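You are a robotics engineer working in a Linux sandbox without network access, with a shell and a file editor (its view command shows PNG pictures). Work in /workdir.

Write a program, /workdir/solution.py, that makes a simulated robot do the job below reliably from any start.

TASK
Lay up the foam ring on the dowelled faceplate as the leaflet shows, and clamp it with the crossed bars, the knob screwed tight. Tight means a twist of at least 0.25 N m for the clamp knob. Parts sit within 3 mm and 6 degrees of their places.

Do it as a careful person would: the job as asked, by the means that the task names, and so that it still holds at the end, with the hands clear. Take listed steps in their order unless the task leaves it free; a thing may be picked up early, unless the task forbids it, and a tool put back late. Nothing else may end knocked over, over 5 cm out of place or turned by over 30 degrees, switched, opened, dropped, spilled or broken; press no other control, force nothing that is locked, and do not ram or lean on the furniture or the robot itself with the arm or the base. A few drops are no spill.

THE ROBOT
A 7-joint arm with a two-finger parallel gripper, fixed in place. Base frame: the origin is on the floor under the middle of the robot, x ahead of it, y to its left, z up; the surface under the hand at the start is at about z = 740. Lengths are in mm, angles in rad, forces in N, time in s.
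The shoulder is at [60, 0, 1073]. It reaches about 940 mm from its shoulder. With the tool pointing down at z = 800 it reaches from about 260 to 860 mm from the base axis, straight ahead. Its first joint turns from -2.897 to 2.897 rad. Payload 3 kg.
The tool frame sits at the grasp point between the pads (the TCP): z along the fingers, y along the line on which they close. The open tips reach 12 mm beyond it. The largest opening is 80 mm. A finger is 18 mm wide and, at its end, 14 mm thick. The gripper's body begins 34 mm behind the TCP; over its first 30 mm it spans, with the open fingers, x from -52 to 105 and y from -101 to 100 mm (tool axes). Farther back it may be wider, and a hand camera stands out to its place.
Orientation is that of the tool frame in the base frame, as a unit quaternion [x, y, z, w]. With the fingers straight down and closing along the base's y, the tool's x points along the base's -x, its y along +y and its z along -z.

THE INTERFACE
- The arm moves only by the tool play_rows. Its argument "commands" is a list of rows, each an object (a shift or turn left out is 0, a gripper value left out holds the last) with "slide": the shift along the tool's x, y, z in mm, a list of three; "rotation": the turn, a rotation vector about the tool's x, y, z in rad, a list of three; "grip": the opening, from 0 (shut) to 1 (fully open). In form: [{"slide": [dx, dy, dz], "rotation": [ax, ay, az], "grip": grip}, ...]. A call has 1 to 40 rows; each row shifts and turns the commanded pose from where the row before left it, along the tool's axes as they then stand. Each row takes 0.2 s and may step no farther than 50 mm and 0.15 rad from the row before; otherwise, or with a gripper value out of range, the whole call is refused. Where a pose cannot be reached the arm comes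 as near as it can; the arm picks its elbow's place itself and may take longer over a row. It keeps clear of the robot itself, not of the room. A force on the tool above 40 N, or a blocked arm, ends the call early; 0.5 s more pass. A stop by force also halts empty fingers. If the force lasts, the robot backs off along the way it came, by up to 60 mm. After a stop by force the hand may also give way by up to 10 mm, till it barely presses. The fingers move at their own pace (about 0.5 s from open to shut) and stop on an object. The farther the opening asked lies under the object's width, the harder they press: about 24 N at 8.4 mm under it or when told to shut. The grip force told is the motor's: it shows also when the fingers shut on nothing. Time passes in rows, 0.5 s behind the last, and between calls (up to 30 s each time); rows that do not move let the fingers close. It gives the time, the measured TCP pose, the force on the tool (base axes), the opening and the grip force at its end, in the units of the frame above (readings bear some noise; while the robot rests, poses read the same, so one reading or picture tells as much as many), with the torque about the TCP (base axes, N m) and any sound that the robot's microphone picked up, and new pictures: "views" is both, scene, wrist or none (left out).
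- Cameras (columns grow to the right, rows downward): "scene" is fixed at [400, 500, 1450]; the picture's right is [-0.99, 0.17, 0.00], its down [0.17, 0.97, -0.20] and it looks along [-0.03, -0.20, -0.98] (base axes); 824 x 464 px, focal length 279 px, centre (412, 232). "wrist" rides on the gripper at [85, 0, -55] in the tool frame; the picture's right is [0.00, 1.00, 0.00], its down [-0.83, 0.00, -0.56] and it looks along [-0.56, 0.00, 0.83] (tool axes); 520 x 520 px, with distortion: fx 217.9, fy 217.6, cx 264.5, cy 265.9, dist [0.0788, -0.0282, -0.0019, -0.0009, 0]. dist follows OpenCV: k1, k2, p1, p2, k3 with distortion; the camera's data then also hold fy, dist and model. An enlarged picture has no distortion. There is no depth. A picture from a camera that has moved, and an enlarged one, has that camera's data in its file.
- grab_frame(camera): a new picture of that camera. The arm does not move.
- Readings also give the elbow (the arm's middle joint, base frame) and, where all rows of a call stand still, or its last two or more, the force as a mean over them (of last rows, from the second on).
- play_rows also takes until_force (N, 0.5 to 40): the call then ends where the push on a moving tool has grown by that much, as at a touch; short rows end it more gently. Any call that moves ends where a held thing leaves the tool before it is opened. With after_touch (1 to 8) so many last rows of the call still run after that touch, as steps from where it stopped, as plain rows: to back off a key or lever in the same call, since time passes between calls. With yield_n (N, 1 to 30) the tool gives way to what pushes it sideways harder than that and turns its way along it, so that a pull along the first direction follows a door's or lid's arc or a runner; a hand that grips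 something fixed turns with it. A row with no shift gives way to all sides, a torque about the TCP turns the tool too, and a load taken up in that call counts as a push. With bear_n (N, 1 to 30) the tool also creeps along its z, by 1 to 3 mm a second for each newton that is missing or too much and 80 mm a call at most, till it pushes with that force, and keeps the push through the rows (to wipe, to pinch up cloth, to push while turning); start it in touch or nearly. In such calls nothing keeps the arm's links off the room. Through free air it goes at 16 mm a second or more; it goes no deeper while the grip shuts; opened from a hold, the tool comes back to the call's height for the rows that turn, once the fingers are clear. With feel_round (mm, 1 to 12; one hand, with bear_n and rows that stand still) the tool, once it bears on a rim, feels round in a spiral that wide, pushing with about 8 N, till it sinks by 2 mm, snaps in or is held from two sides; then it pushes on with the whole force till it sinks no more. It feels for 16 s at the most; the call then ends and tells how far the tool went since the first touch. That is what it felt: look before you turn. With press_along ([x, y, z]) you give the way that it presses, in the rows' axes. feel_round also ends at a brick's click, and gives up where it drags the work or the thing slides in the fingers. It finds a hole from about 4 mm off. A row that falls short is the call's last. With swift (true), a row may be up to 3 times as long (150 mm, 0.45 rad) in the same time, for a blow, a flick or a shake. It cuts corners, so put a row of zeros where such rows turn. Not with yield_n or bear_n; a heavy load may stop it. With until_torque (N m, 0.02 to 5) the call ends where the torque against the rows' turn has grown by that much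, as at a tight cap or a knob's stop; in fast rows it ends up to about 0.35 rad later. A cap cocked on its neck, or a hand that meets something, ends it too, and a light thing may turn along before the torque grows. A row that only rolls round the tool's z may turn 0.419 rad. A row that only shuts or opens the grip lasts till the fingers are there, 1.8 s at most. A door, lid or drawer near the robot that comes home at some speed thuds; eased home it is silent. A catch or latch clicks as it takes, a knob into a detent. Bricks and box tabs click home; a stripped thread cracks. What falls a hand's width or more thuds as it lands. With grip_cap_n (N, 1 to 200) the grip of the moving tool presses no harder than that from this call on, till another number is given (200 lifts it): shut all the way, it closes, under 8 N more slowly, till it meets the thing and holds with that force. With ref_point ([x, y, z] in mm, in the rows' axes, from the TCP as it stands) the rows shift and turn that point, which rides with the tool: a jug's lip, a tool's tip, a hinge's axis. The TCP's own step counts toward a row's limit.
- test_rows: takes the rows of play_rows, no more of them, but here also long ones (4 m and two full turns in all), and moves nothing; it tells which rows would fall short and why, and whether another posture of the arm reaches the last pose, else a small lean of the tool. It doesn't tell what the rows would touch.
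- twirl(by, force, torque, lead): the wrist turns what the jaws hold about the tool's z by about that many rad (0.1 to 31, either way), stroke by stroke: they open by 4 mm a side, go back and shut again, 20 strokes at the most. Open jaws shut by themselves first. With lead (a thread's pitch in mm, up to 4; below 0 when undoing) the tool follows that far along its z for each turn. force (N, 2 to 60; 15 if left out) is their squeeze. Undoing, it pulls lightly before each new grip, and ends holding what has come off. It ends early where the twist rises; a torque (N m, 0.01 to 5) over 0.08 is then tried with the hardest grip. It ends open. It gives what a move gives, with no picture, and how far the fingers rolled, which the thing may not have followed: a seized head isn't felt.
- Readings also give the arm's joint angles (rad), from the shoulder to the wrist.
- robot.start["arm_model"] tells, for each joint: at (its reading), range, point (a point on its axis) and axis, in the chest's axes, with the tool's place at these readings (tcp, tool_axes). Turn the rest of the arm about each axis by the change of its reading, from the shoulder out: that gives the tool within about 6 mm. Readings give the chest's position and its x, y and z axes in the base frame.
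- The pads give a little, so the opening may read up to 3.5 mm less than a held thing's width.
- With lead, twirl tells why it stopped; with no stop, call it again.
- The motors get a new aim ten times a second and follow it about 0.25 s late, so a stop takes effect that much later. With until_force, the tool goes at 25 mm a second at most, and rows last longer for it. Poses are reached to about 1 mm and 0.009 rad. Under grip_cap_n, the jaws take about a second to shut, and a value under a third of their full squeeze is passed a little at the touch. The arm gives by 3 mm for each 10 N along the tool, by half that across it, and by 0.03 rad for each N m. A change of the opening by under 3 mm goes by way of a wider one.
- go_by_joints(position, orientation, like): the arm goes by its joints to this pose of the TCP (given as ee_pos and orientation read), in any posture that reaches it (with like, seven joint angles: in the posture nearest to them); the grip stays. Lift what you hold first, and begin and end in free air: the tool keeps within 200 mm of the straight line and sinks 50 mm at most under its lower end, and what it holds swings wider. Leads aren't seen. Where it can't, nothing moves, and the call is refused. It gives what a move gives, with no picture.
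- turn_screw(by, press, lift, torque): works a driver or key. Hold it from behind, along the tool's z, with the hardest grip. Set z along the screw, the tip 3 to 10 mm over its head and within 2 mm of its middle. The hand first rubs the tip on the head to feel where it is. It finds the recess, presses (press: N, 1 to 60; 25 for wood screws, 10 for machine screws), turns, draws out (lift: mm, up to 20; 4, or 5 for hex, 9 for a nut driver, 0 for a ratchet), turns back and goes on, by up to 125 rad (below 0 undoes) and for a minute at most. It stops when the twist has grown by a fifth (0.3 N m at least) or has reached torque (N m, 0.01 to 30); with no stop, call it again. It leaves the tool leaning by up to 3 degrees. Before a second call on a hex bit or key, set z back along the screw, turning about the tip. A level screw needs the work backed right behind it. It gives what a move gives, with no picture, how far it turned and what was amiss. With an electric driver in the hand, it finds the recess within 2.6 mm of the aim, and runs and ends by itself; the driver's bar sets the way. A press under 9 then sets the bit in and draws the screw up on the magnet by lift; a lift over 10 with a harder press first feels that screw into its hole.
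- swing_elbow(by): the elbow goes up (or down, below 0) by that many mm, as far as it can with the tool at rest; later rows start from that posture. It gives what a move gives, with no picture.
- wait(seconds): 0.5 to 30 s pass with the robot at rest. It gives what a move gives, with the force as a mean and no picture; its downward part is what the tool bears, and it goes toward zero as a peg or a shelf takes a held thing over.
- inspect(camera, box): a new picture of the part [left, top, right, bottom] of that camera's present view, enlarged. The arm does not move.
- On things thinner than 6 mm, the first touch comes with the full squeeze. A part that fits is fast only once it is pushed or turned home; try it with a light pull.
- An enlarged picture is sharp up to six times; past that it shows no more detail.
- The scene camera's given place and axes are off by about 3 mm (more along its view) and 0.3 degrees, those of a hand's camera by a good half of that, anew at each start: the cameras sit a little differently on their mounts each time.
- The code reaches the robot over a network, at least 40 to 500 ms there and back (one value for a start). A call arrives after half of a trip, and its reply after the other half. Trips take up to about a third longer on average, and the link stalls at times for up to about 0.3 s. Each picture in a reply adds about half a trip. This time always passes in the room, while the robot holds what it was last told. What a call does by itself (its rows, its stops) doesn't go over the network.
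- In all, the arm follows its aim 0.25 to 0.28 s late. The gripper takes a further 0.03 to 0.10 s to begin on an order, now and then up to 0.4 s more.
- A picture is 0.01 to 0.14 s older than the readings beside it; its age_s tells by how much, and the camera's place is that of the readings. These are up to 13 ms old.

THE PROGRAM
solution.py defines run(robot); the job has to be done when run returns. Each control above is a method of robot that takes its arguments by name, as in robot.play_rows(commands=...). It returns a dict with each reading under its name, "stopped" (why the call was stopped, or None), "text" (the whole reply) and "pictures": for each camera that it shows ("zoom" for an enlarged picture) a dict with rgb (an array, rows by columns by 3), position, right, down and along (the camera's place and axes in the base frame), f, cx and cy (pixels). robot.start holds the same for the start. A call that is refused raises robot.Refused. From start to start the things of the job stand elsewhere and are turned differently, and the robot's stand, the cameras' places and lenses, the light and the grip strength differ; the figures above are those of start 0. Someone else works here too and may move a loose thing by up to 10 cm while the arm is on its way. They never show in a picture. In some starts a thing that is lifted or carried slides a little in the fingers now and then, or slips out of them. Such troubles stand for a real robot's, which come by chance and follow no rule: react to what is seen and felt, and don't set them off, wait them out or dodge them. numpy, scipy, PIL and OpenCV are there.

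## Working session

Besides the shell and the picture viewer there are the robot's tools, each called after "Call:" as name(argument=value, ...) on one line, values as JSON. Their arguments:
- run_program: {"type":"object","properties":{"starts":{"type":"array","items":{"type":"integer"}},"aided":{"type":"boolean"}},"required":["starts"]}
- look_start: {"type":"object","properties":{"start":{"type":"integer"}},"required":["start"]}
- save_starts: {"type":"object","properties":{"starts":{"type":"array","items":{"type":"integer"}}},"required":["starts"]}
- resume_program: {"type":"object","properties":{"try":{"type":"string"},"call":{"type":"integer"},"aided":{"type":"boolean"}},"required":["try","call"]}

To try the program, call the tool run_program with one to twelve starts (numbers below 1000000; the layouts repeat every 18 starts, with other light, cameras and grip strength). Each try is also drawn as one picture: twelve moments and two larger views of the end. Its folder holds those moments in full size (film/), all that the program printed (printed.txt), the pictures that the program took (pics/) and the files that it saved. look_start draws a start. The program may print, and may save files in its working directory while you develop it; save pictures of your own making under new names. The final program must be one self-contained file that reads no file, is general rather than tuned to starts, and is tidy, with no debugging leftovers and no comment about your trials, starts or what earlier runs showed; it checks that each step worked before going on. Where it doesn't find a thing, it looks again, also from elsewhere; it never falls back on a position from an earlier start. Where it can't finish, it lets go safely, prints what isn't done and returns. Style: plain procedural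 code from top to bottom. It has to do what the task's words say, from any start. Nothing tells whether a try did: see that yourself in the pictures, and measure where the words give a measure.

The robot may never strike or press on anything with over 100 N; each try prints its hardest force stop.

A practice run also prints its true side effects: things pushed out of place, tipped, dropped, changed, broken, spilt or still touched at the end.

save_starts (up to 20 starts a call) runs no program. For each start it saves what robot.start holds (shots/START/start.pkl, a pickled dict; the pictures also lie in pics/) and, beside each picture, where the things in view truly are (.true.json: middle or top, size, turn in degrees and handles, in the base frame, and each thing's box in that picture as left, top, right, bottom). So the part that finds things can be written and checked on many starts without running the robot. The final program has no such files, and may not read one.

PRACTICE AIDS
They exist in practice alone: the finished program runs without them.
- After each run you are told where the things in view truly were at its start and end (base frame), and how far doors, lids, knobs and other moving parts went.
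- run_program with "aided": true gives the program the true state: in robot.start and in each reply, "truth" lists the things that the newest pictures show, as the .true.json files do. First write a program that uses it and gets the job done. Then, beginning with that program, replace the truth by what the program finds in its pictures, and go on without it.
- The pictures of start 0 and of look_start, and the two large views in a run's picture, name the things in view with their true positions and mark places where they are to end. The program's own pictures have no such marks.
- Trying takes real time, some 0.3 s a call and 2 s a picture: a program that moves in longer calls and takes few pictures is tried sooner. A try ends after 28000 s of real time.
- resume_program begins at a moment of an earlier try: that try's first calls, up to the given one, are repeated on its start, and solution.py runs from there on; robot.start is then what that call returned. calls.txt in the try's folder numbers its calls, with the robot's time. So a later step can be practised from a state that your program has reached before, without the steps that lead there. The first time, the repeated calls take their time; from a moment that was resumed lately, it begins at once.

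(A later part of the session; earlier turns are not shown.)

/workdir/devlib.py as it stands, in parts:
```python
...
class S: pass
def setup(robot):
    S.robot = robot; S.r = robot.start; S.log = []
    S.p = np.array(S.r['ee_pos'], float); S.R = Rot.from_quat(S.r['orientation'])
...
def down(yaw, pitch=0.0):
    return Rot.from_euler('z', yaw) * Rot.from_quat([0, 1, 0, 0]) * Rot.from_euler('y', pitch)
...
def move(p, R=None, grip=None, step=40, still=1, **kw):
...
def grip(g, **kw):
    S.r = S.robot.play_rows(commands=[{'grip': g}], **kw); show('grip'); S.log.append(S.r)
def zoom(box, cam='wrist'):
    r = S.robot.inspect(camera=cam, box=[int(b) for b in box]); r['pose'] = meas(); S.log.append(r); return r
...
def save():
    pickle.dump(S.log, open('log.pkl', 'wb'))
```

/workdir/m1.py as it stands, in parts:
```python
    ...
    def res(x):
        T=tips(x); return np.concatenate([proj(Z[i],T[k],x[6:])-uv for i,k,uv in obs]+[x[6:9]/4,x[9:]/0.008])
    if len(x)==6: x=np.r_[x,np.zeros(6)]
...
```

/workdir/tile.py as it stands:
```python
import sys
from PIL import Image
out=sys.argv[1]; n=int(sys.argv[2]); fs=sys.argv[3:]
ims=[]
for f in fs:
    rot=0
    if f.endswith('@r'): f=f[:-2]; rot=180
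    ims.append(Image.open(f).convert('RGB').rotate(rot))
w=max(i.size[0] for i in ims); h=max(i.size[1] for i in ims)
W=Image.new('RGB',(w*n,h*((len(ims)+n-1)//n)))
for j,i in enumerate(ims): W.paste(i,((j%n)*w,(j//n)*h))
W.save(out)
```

View /workdir/pics/a.png

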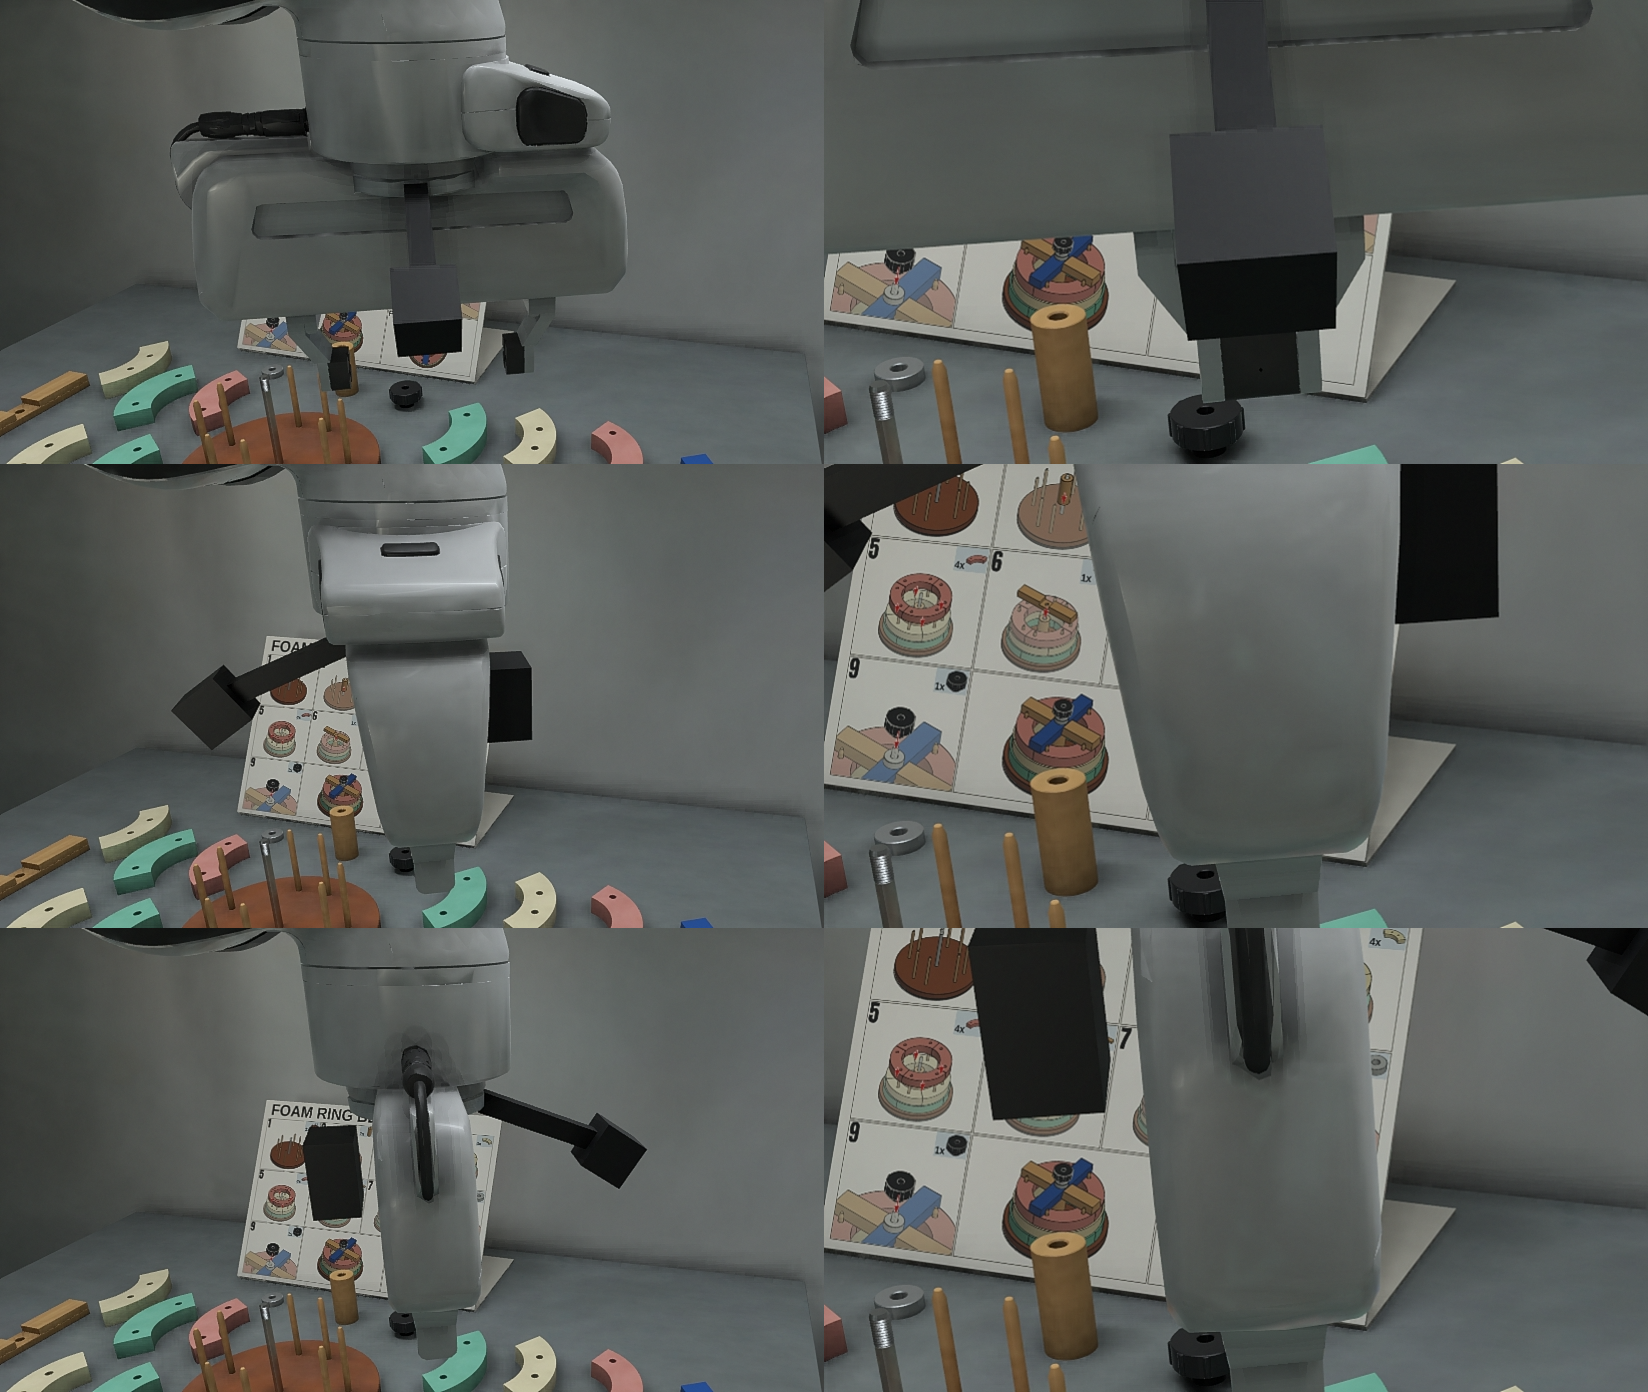

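```bash
cd /workdir; cat > m2.py <<'EOF'
import pickle,numpy as np,cv2
from scipy.optimize import least_squares
from scipy.spatial.transform import Rotation as Rot
from scipy import ndimage as ni
np.set_printoptions(precision=2,suppress=True,linewidth=160)
L=pickle.load(open('runs/004_start14/log.pkl','rb'))
Z=[r['pictures']['zoom'] for r in L if 'pose' in r]
cal=np.load('cal14.npy'); E=cal[6:]
def proj(p,X,e=E):
    A=np.array([p['right'],p['down'],p['along']]); A=Rot.from_matrix(A).as_matrix()
    q=(X-p['position'])@A.T
    q=(q-e[:3])@Rot.from_rotvec(e[3:]).as_matrix().T
    return np.stack([p['cx']+p['f']*q[...,0]/q[...,2],p['cy']+p['f']*q[...,1]/q[...,2]],-1)
def arc(cx,cy,r,a0,a1,n,sg):
    a=np.linspace(a0,a1,n); d=np.c_[np.cos(a),np.sin(a)]; return np.c_[[cx,cy]+r*d,sg*d]
def line(p,q,n,N): return np.c_[np.linspace(p,q,n),np.tile(N,(n,1))]
def seg(g):
    ro,ri,gap,rh,ah,hr=g; out=[arc(0,0,ro,-.74,.74,40,1),arc(0,0,ri,-.72,.72,30,-1)]
    for s in(-1,1):
        d=np.array([1,s])/2**.5; N=np.array([-1,s])/2**.5
        out.append(line(d*(ri+3)-N*gap,d*(ro-3)-N*gap,14,N))
        out.append(arc(rh*np.cos(np.radians(ah)),s*rh*np.sin(np.radians(ah)),hr,0,6.1,24,-1))
    return np.vstack(out)
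def bar(g):
    l,w,n,hr=g; out=[]
    for s in(-1,1):
        for t in (-1,1): out.append(line([t*22,s*w],[t*96,s*w],15,[0,s]))
        out.append(line([s*l,-14],[s*l,14],12,[s,0]))
        if n>5: out.append(line([s*n,-14],[s*n,14],12,[-s,0]))
    if n<=5: out.append(arc(0,0,hr,0,6.1,24,-1))
    return np.vstack(out)
def ring(g): return np.vstack([arc(0,0,g[0],0,6.2,50,1),arc(0,0,g[1],0,6.1,30,-1)])
def world(f,x):
    m=f(x[4:]); c,s=np.cos(x[2]),np.sin(x[2]); R=np.array([[c,s],[-s,c]])
    return np.c_[m[:,:2]@R+x[:2],np.full(len(m),x[3])],np.c_[m[:,2:]@R,np.zeros(len(m))]
def fit(f,x,idx,name,ranges=(4,3,2,1,0.7)):
    x=np.array(x,float)
    for rg in ranges:
        obs=[]
        for i in idx:
            p=Z[i]; P,N=world(f,x); s=np.linspace(-rg-.5,rg+.5,61)
            uv=proj(p,P[:,None]+N[:,None]*s[None,:,None]).astype(np.float32)
            c=cv2.remap(p['rgb'].astype(np.float32),uv[...,0],uv[...,1],cv2.INTER_CUBIC)
            g=np.linalg.norm(ni.gaussian_filter1d(c,0.3/(s[1]-s[0]),axis=1,order=1),axis=2)
            k=g.argmax(1); q=uv[np.arange(len(k)),k]
            t=proj(p,P+np.cross([0,0,1],N)*.1)-proj(p,P); n=np.c_[-t[:,1],t[:,0]]; n/=np.linalg.norm(n,axis=1)[:,None]
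            obs.append((p,q,n))
        r=least_squares(lambda y:np.concatenate([((proj(p,world(f,y)[0])-q)*n).sum(1) for p,q,n in obs]+[(y-x)*0.01]),x,loss='cauchy',f_scale=0.7*rg); x=r.x
    print(name,x,'yaw',np.degrees(x[2]).round(2),'med',np.median(abs(r.fun)).round(2))
    return x
for name,c,yaw,ro,h,ah,idx in [('green',(332,441),8,109,64,30,(14,15)),('cream',(349,541),2,105,60,15,(16,17)),('pink',(346,625),4,101,56,30,(18,19))]:
    a=np.radians(yaw+90); d=np.array([np.cos(a),np.sin(a)]); o=np.array(c)-d*(ro-h/2)
    x=fit(seg,[*o,a,765,ro,63,0.3,83,ah,5],idx,name)
fit(bar,[474,694,np.radians(-1),760,100,17,18,6],(20,21),'plain')
fit(bar,[598,-241,np.radians(-148),760,100,17,0,6],(22,23),'blue')
fit(ring,[474,694,0,750,6,6],(20,21),'plainhole',(2,1,.7))
fit(ring,[674,1,0,815,17,6],(24,25),'prop',(2,1,.7))
fit(ring,[602,201,0,750,16,6],(26,27),'washer',(2,1,.7))
fit(ring,[589,355,0,765,22,6],(28,29),'knob')
fit(ring,[420.4,259.3,0,760,120,120],(0,2,4,6,8,10,12),'plate',(6,4,2,1))
fit(ring,[420.4,259.3,0,883.5,4,4],(1,3,5,7,9,11,13),'stud',(1,.7))
fit(ring,[420.4+83.3*np.cos(.2608),259.3+83.3*np.sin(.2608),0,851,2.4,2.4],(3,2,4,0),'dowel',(1,.7))
EOF
python3 m2.py;  P=runs/004_start14/pics; fs=($(ls $P/*zoom.png)); python3 -c "
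from PIL import Image
import numpy as np
a=[np.array(Image.open(f)).astype(float) for f in '${fs[28]} ${fs[29]}'.split()]
Image.fromarray(np.clip(np.hstack(a)*2.5,0,255).astype('uint8')).save('pics/a.png')"
```

```text
green [342.71 364.67   1.7  765.93 107.72  62.5    0.61  83.21  29.97   4.74] yaw 97.43 med 0.09
cream [352.98 465.87   1.61 765.45 103.85  62.44   0.4   83.19  15.02   4.75] yaw 92.29 med 0.09
pink [351.66 551.82   1.65 765.65  99.86  62.51   0.53  83.25  30.01   4.74] yaw 94.36 med 0.08
plain [474.78 692.86  -0.02 760.69  99.04  16.59  17.78   6.  ] yaw -1.22 med 0.07
blue [ 598.54 -241.59   -2.58  760.54   98.85   16.4     0.      5.81] yaw -147.82 med 0.23
plainhole [475.79 693.66   0.03 749.68 119.39 119.64] yaw 1.78 med 0.76
prop [674.83   0.27   3.13 814.7  235.66  70.81] yaw 179.31 med 0.56
washer [603.12 200.68  -1.48 750.56  58.96  23.17] yaw -84.92 med 1.38
knob [589.07 354.7    2.14 768.62 133.22  21.68] yaw 122.82 med 0.04
plate [420.81 259.21  -0.73 766.17 137.51 139.11] yaw -41.55 med 1.05
stud [420.55 259.54  -0.   883.66 165.   162.96] yaw -0.09 med 2.53
dowel [500.58 280.57   2.59 851.83  29.09  28.58] yaw 148.39 med 0.84
```

View /workdir/pics/a.png

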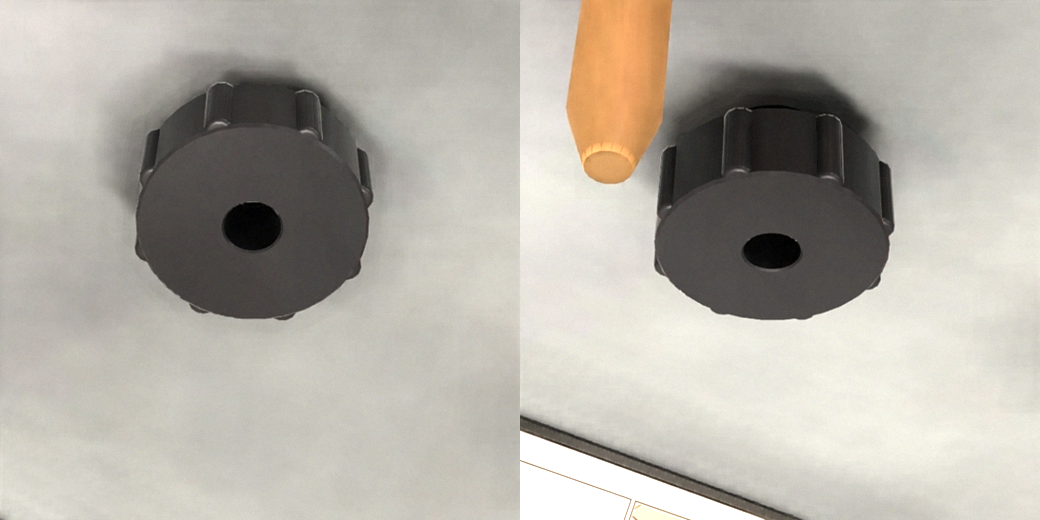

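```bash
cd /workdir; sed -i 's/x\[9:\]\/0.008\])/x[9:]\/0.008,[(x[4]-84.1)*50]])/' m1.py; python3 m1.py | sed -n 5p; sed -i 's/\[(y-x)\*0.01\]/[(y-x)*0.01,[(y[2]-x[2])*(1e3 if f is ring else 0)]]/' m2.py; python3 m2.py
```

```text
55 [420.264 259.345  -0.001 851.431  84.1    14.999   0.516  -0.444  -3.26   -0.003   0.001  -0.   ] 0.2723561546979789 [0.039 0.054 0.003 0.15  0.01  0.024 0.464 0.36  0.19  0.001 0.002 0.003]
green [342.84 363.88   1.7  765.92 108.87  63.16   0.61  84.11  29.97   4.79] yaw 97.43 med 0.09
cream [353.05 465.09   1.61 765.43 104.96  63.11   0.4   84.08  15.02   4.8 ] yaw 92.3 med 0.09
pink [351.73 551.04   1.65 765.66 100.93  63.17   0.53  84.13  30.01   4.79] yaw 94.36 med 0.08
plain [474.79 692.85  -0.02 760.71 100.08  16.76  17.96   6.  ] yaw -1.21 med 0.07
blue [ 598.54 -241.6    -2.58  760.55   99.9    16.57    0.      5.87] yaw -147.82 med 0.22
plainhole [474.83 692.82  -0.   750.65   5.91   5.91] yaw -0.0 med 0.12
prop [674.86   0.37  -0.   814.68  16.9    5.77] yaw -0.0 med 0.33
washer [603.2  200.81  -0.   750.31  15.5    6.11] yaw -0.0 med 0.3
knob [588.95 354.62   0.   768.63  21.97   5.33] yaw 0.0 med 0.95
plate [420.42 259.39   0.   761.45 120.12 120.13] yaw 0.0 med 0.21
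stud [420.39 259.46  -0.   884.28   3.96   3.97] yaw -0.0 med 0.5
dowel [501.64 281.07   0.   851.82   2.09   2.09] yaw 0.0 med 0.22
```

```bash
cd /workdir; cat devlib.py > solution.py; cat >> solution.py <<'EOF'
C = np.array([420.35, 259.4])
def fine(p, R=None):
    move(p, R)
def sceneshot():
    zoom([350, 170, 520, 330], 'scene')
def run(robot):
    setup(robot)
    # prop
    move([674.8, 0.4, 900], down(0)); move([674.8, 0.4, 808], step=25); grip(0)
    move([674.8, 0.4, 975], views='wrist')
    move([*C, 975]); move([*C, 957], views='wrist')
    move([*C, 860], step=10, until_force=5, views='wrist'); sceneshot()
    grip(0.7); print(S.r['text']); move([*C, 960]); sceneshot()
    for o, a, slot, w in (((342.84, 363.88), 97.43, 135, 46), ((524, 154.5), -89, 225, 46)):
        a = np.radians(a); d = np.array([np.cos(a), np.sin(a)]); g = o + d * 86
        yaw = a - np.pi / 2 if d[1] > 0 else a + np.pi / 2
        move([*g, 960], down(yaw), grip=0.8); move([*g, 830], views='wrist'); move([*g, 762], step=10, until_force=5); grip(0)
        print(S.r['text'])
        move([*g, 930], views='wrist')
        b = np.radians(slot); t = C + 86 * np.array([np.cos(b), np.sin(b)])
        move([*t, 930], down(yaw + (b - a + np.pi) % (2 * np.pi) - np.pi)); move([*t, 882], views='wrist')
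        move([*t, 845], step=5, until_force=5, views='wrist'); sceneshot()
        move(S.p + [0, 0, 2])
        grip(0.7); print(S.r['text']); move([*t, 930], views='wrist'); sceneshot()
    # far cream
    move([400, 600, 960], down(1.1, -0.3))
    q = np.array([400., 775.]); az = np.arctan2(q[1], q[0] - 60); u = np.array([np.cos(az), np.sin(az)])
    move([*(q - 30 * u), 850], down(az, -0.6), grip=0, views='wrist')
    tip = lambda z: np.array([*q, z]) - S.R.apply([0, 0, 12])
    move(tip(785), views='wrist'); print(S.r['text'])
    move(tip(760), step=5, until_force=3, views='wrist'); print(S.r['text'])
    move(S.p + [0, 0, -1])
    for i in range(5): move(S.p + [*(-20 * u), 0], step=5)
    move(S.p + [0, 0, 80], views='wrist')
    save()
EOF
```

```text
(no output)
```

Call:
run_program(starts=[14])

```text
start 14: the program ran to its end; ended at 74 s after 48 calls; force stops 2, the hardest at 40 N; side effects: none; picture: runs/006_start14/film.png
truly, at the start (base frame, mm): green foam segment middle [332.0, 441.0, 752.0], turned 8.0 degrees; green foam segment middle [635.0, 586.0, 752.0], turned 14.0 degrees; green foam segment middle [372.0, -192.0, 752.0], turned 172.0 degrees; green foam segment middle [523.0, 77.0, 752.0], turned -179.0 degrees; cream foam segment middle [349.0, 541.0, 752.0], turned 2.0 degrees; cream foam segment middle [442.0, 790.0, 752.0], turned 11.0 degrees; cream foam segment middle [346.0, 71.0, 752.0], turned -167.0 degrees; cream foam segment middle [535.0, -10.0, 752.0], turned 179.0 degrees; pink foam segment middle [346.0, 625.0, 752.0], turned 4.0 degrees; pink foam segment middle [545.0, 476.0, 752.0], turned -9.0 degrees; pink foam segment middle [357.0, -31.0, 752.0], turned -172.0 degrees; pink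 foam segment middle [598.0, -104.0, 752.0], turned 169.0 degrees; centre prop middle [674.0, 1.0, 777.0], turned 117.0 degrees; plain clamp bar middle [474.0, 694.0, 750.0], turned -1.0 degrees; blue clamp bar middle [598.0, -241.0, 750.0], turned -148.0 degrees; thick washer middle [602.0, 201.0, 745.0], turned -126.0 degrees
truly, at the end (base frame, mm): green foam segment middle [365.0, 315.0, 774.0], turned 45.0 degrees; green foam segment middle [635.0, 586.0, 752.0], turned 14.0 degrees; green foam segment middle [366.0, 205.0, 774.0], turned 135.0 degrees; cream foam segment middle [349.0, 541.0, 752.0], turned 2.0 degrees; cream foam segment middle [379.0, 731.0, 752.0], turned 50.0 degrees; cream foam segment middle [346.0, 71.0, 752.0], turned -167.0 degrees; cream foam segment middle [535.0, -10.0, 752.0], turned 179.0 degrees; pink foam segment middle [345.0, 622.0, 752.0], turned 2.0 degrees; pink foam segment middle [545.0, 476.0, 752.0], turned -9.0 degrees; pink foam segment middle [357.0, -31.0, 752.0], turned -172.0 degrees; pink foam segment middle [598.0, -104.0, 752.0], turned 169.0 degrees; centre prop middle [420.0, 260.0, 799.0], turned 117.0 degrees; plain clamp bar middle [474.0, 680.0, 750.0], turned 11.0 degrees; thick washer middle [602.0, 201.0, 745.0], turned -126.0 degrees; clamp knob middle [589.0, 355.0, 754.0], turned -175.0 degrees; dowelled faceplate middle [420.0, 260.0, 812.0], turned -90.0 degrees
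072.8]
chest axes: [[1.0, 0.0, 0.0], [0.0, 1.0, 0.0], [0.0, 0.0, 1.0]]
stops so far: 2, the hardest at 40 N
move t 64.1 pos [396.9 769.1 780.1] err [-0.4  0.3 10.2] [-0.0004 -0.0022  0.0011] F [-0.1, -0.1, 1.5] T [0.0, 0.0, 0.01] op 0.1 26.0 stopped in row 5: the force on the tool changed by as much as was asked; the commanded pose now lies on the row's line, as far along as the tool got
t: 64.1
ee_pos: [396.9, 769.1, 780.1]
orientation: [-0.523, 0.799, 0.161, 0.248]
force: [-0.1, -0.1, 1.5]
ft_torque: [0.0, 0.0, 0.01]
opening: 0.1
grip_force: 26.0
joint angles: [0.911, 1.222, 0.318, 1.143, -0.745, 0.255, 0.447]
elbow: [240.1, 271.4, 1106.9]
joints allow a turn about the tool's z of: [2.618, -4.189]
chest position: [-0.0, 0.0, 1072.8]
chest axes: [[1.0, 0.0, 0.0], [0.0, 1.0, 0.0], [0.0, 0.0, 1.0]]
stops so far: 2, the hardest at 40 N
stopped in row 5: the force on the tool changed by as much as was asked; the commanded pose now lies on the row's line, as far along as the tool got
t: 64.1
ee_pos: [396.9, 769.1, 780.1]
orientation: [-0.523, 0.799, 0.161, 0.248]
force: [-0.1, -0.1, 1.5]
ft_torque: [0.0, 0.0, 0.01]
opening: 0.1
grip_force: 26.0
joint angles: [0.911, 1.222, 0.318, 1.143, -0.745, 0.255, 0.447]
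elbow: [240.1, 271.4, 1106.9]
joints allow a turn about the tool's z of: [2.618, -4.189]
chest position: [-0.0, 0.0, 1072.8]
chest axes: [[1.0, 0.0, 0.0], [0.0, 1.0, 0.0], [0.0, 0.0, 1.0]]
stops so far: 2, the hardest at 40 N
stopped in row 5: the force on the tool changed by as much as was asked; the commanded pose now lies on the row's line, as far along as the tool got
move t 65.1 pos [397. 769. 780.] err [ 0.1 -0.1  0.9] [0. 0. 0.] F [0.0, 0.1, 3.6] T [0.0, 0.01, 0.0] op 0.1 25.9 None
move t 66.6 pos [389.2 751.  780. ] err [0.3 0.2 0.9] [ 0.001  -0.0016 -0.0003] F [-0.5, -0.4, 2.1] T [0.02, 0.03, 0.02] op 0.1 25.8 None
move t 68.2 pos [381.8 732.9 780.1] err [1.  0.4 1. ] [0. 0. 0.] F [-0.3, 0.2, 3.0] T [0.03, 0.03, 0.01] op 0.1 25.6 None
move t 69.7 pos [372.9 714.3 780. ] err [0.1 0.1 0.9] [0. 0. 0.] F [1.1, -0.3, 2.6] T [-0.02, 0.02, -0.03] op 0.1 25.7 None
move t 71.3 pos [365.2 696.8 780.1] err [0.4 1.  1. ] [ 0.001  -0.0016 -0.0003] F [1.4, 0.8, 3.8] T [0.01, 0.02, 0.01] op 0.1 25.3 None
move t 72.9 pos [356.9 678.3 780.1] err [0.2 0.8 1. ] [ 0.001  -0.0016 -0.0003] F [0.6, 0.3, 3.8] T [0.02, 0.0, -0.02] op 0.1 25.7 None
move t 74.0 pos [357.1 678.3 857.8] err [ 0.4  0.8 -1.3] [0. 0. 0.] F [0.2, -0.4, -1.0] T [0.0, -0.02, 0.01] op 0.1 25.6 None
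```

```bash
cd /workdir; grep "^move\|^grip t\|sound\|thud\|heard" runs/006_start14/printed.txt | cut -c1-190 | sed 's/err \[[^]]*\] \[[^]]*\]//' | head -36; P=runs/006_start14/pics; ls $P/*.png | xargs -n1 basename | tr '\n' ' '; fs=($(ls $P/*wrist.png)); python3 tile.py pics/a.png 4 ${fs[@]:1:8} ${fs[@]:14:4}; fs=($(ls $P/*zoom.png)); python3 tile.py pics/b.png 2 ${fs[@]}
```

```text
move t 2.1 pos [ 6.747e+02 -2.000e-01  8.989e+02]  F [-0.1, -0.5, 0.2] T [-0.02, 0.04, 0.01] op 79.9 0.0 None
move t 3.7 pos [675.    0.  808.5]  F [0.0, 0.8, 0.2] T [0.0, 0.02, -0.01] op 79.9 0.1 None
grip t 4.8 pos [ 6.750e+02 -1.000e-01  8.085e+02]  F [-0.7, -0.1, -0.7] T [0.02, 0.04, -0.01] op 33.6 33.0 None
move t 6.6 pos [6.737e+02 4.000e-01 9.759e+02]  F [0.6, -0.1, -0.9] T [-0.01, 0.07, 0.01] op 33.6 32.9 None
move t 9.4 pos [421.4 258.8 975. ]  F [0.1, 0.6, -0.9] T [-0.02, 0.01, -0.02] op 33.6 33.4 None
move t 10.3 pos [421.6 259.3 956.8]  F [0.9, 0.6, -0.9] T [-0.01, -0.01, 0.02] op 33.6 32.9 None
move t 15.0 pos [420.5 259.3 859.9]  F [-0.1, -0.2, -0.3] T [0.0, -0.01, -0.05] op 33.6 32.6 None
grip t 16.2 pos [420.5 259.3 860. ]  F [-0.1, 0.0, 0.3] T [-0.01, 0.03, 0.0] op 56.6 0.2 None
move t 17.5 pos [421.5 259.5 960.7]  F [0.3, 0.4, 0.2] T [-0.05, 0.0, 0.03] op 56.6 0.1 None
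move t 19.6 pos [332.3 449.1 959.6]  F [0.2, -0.3, 0.3] T [0.03, 0.02, -0.01] op 64.5 0.0 None
move t 21.1 pos [332.  449.  830.9]  F [-0.7, 0.5, 0.0] T [0.01, 0.04, 0.02] op 64.5 0.0 None
move t 24.7 pos [332.  448.7 761.9]  F [1.4, 0.0, 0.2] T [0.03, 0.0, 0.01] op 64.5 0.0 None
grip t 26.1 pos [332.  448.6 761.8]  F [-0.5, -0.1, 0.6] T [-0.02, -0.07, -0.02] op 47.6 33.0 None
move t 27.9 pos [332.  448.1 929.8]  F [0.6, 0.3, -1.2] T [0.03, 0.0, -0.01] op 47.6 32.9 None
move t 29.7 pos [359.5 320.4 930. ]  F [-1.0, -0.8, -0.3] T [0.01, 0.0, -0.02] op 47.6 33.1 None
move t 30.8 pos [359.5 320.3 882.7]  F [-0.6, -0.1, -0.5] T [0.02, 0.0, -0.01] op 47.6 32.7 None
move t 33.2 pos [359.8 320.1 848.4]  F [0.0, 1.8, -1.0] T [0.07, -0.02, 0.01] op 47.6 32.7 stopped in row 9: the force on the tool passed its li
move t 34.3 pos [359.8 320.2 850.3]  F [-0.3, 0.2, -0.4] T [-0.02, 0.0, 0.01] op 47.6 33.1 None
grip t 35.2 pos [359.8 320.2 850.3]  F [-0.9, -0.4, 0.9] T [-0.01, -0.02, -0.03] op 55.7 0.1 None
move t 36.4 pos [358.8 319.7 930.6]  F [0.4, 0.6, 0.3] T [-0.04, -0.01, -0.02] op 55.7 0.0 None
move t 38.9 pos [525.9  68.1 960.9]  F [-0.2, 0.5, 0.2] T [0.02, -0.02, 0.03] op 63.5 0.1 None
move t 40.4 pos [525.6  68.4 829.5]  F [0.3, 0.2, 0.3] T [-0.02, 0.0, 0.01] op 63.5 0.0 None
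move t 44.0 pos [525.4  68.5 761.6]  F [0.1, -0.6, -0.2] T [-0.03, -0.01, 0.03] op 63.5 0.0 None
grip t 45.4 pos [525.2  68.6 761.4]  F [0.1, -0.3, 0.7] T [0.0, 0.03, 0.01] op 47.7 32.9 None
move t 47.2 pos [525.1  68.2 930.1]  F [0.3, 0.1, -1.0] T [0.03, 0.0, -0.03] op 47.7 32.8 None
move t 49.2 pos [359.4 197.9 930.1]  F [0.0, -0.3, -1.1] T [-0.04, 0.02, -0.02] op 47.7 33.3 None
move t 50.3 pos [358.9 198.5 882.5]  F [0.4, 0.0, -0.3] T [-0.03, -0.02, 0.0] op 47.7 33.0 None
move t 52.7 pos [361.  198.8 848.9]  F [-0.3, -1.8, -0.3] T [0.0, -0.03, 0.01] op 47.7 32.8 stopped in row 9: the force on the tool passed its limi
move t 53.8 pos [360.8 199.  850.8]  F [-0.5, 0.0, -0.7] T [0.0, -0.02, -0.01] op 47.7 33.1 None
grip t 54.7 pos [360.8 199.  850.8]  F [0.4, -0.3, 0.0] T [0.03, 0.0, 0.02] op 55.8 0.0 None
move t 55.9 pos [358.9 199.1 929.8]  F [-0.1, 0.7, 1.0] T [0.01, -0.01, 0.0] op 55.8 0.0 None
move t 59.6 pos [399.1 599.  958.6]  F [0.7, -0.4, -0.5] T [0.01, 0.03, 0.02] op 55.8 0.0 None
move t 61.3 pos [387.8 747.8 848.8]  F [0.0, 0.5, -0.4] T [-0.03, 0.0, 0.01] op 0.1 26.0 None
move t 62.5 pos [397.7 768.7 793.4]  F [0.4, 0.3, -0.2] T [0.02, 0.02, -0.03] op 0.1 25.7 None
move t 64.1 pos [396.9 769.1 780.1]  F [-0.1, -0.1, 1.5] T [0.0, 0.0, 0.01] op 0.1 26.0 stopped in row 5: the force on the tool changed by as mu
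move t 65.1 pos [397. 769. 780.]  F [0.0, 0.1, 3.6] T [0.0, 0.01, 0.0] op 0.1 25.9 None
000_scene.png 000_wrist.png 004_wrist.png 007_wrist.png 008_wrist.png 010_zoom.png 013_zoom.png 015_wrist.png 019_wrist.png 022_wrist.png 023_wrist.png 025_zoom.png 028_wrist.png 029_zoom.png 032_wrist.png 036_wrist.png 039_wrist.png 040_wrist.png 041_zoom.png 045_wrist.png 046_zoom.png 048_wrist.png 050_wrist.png 051_wrist.png 060_wrist.png 
```

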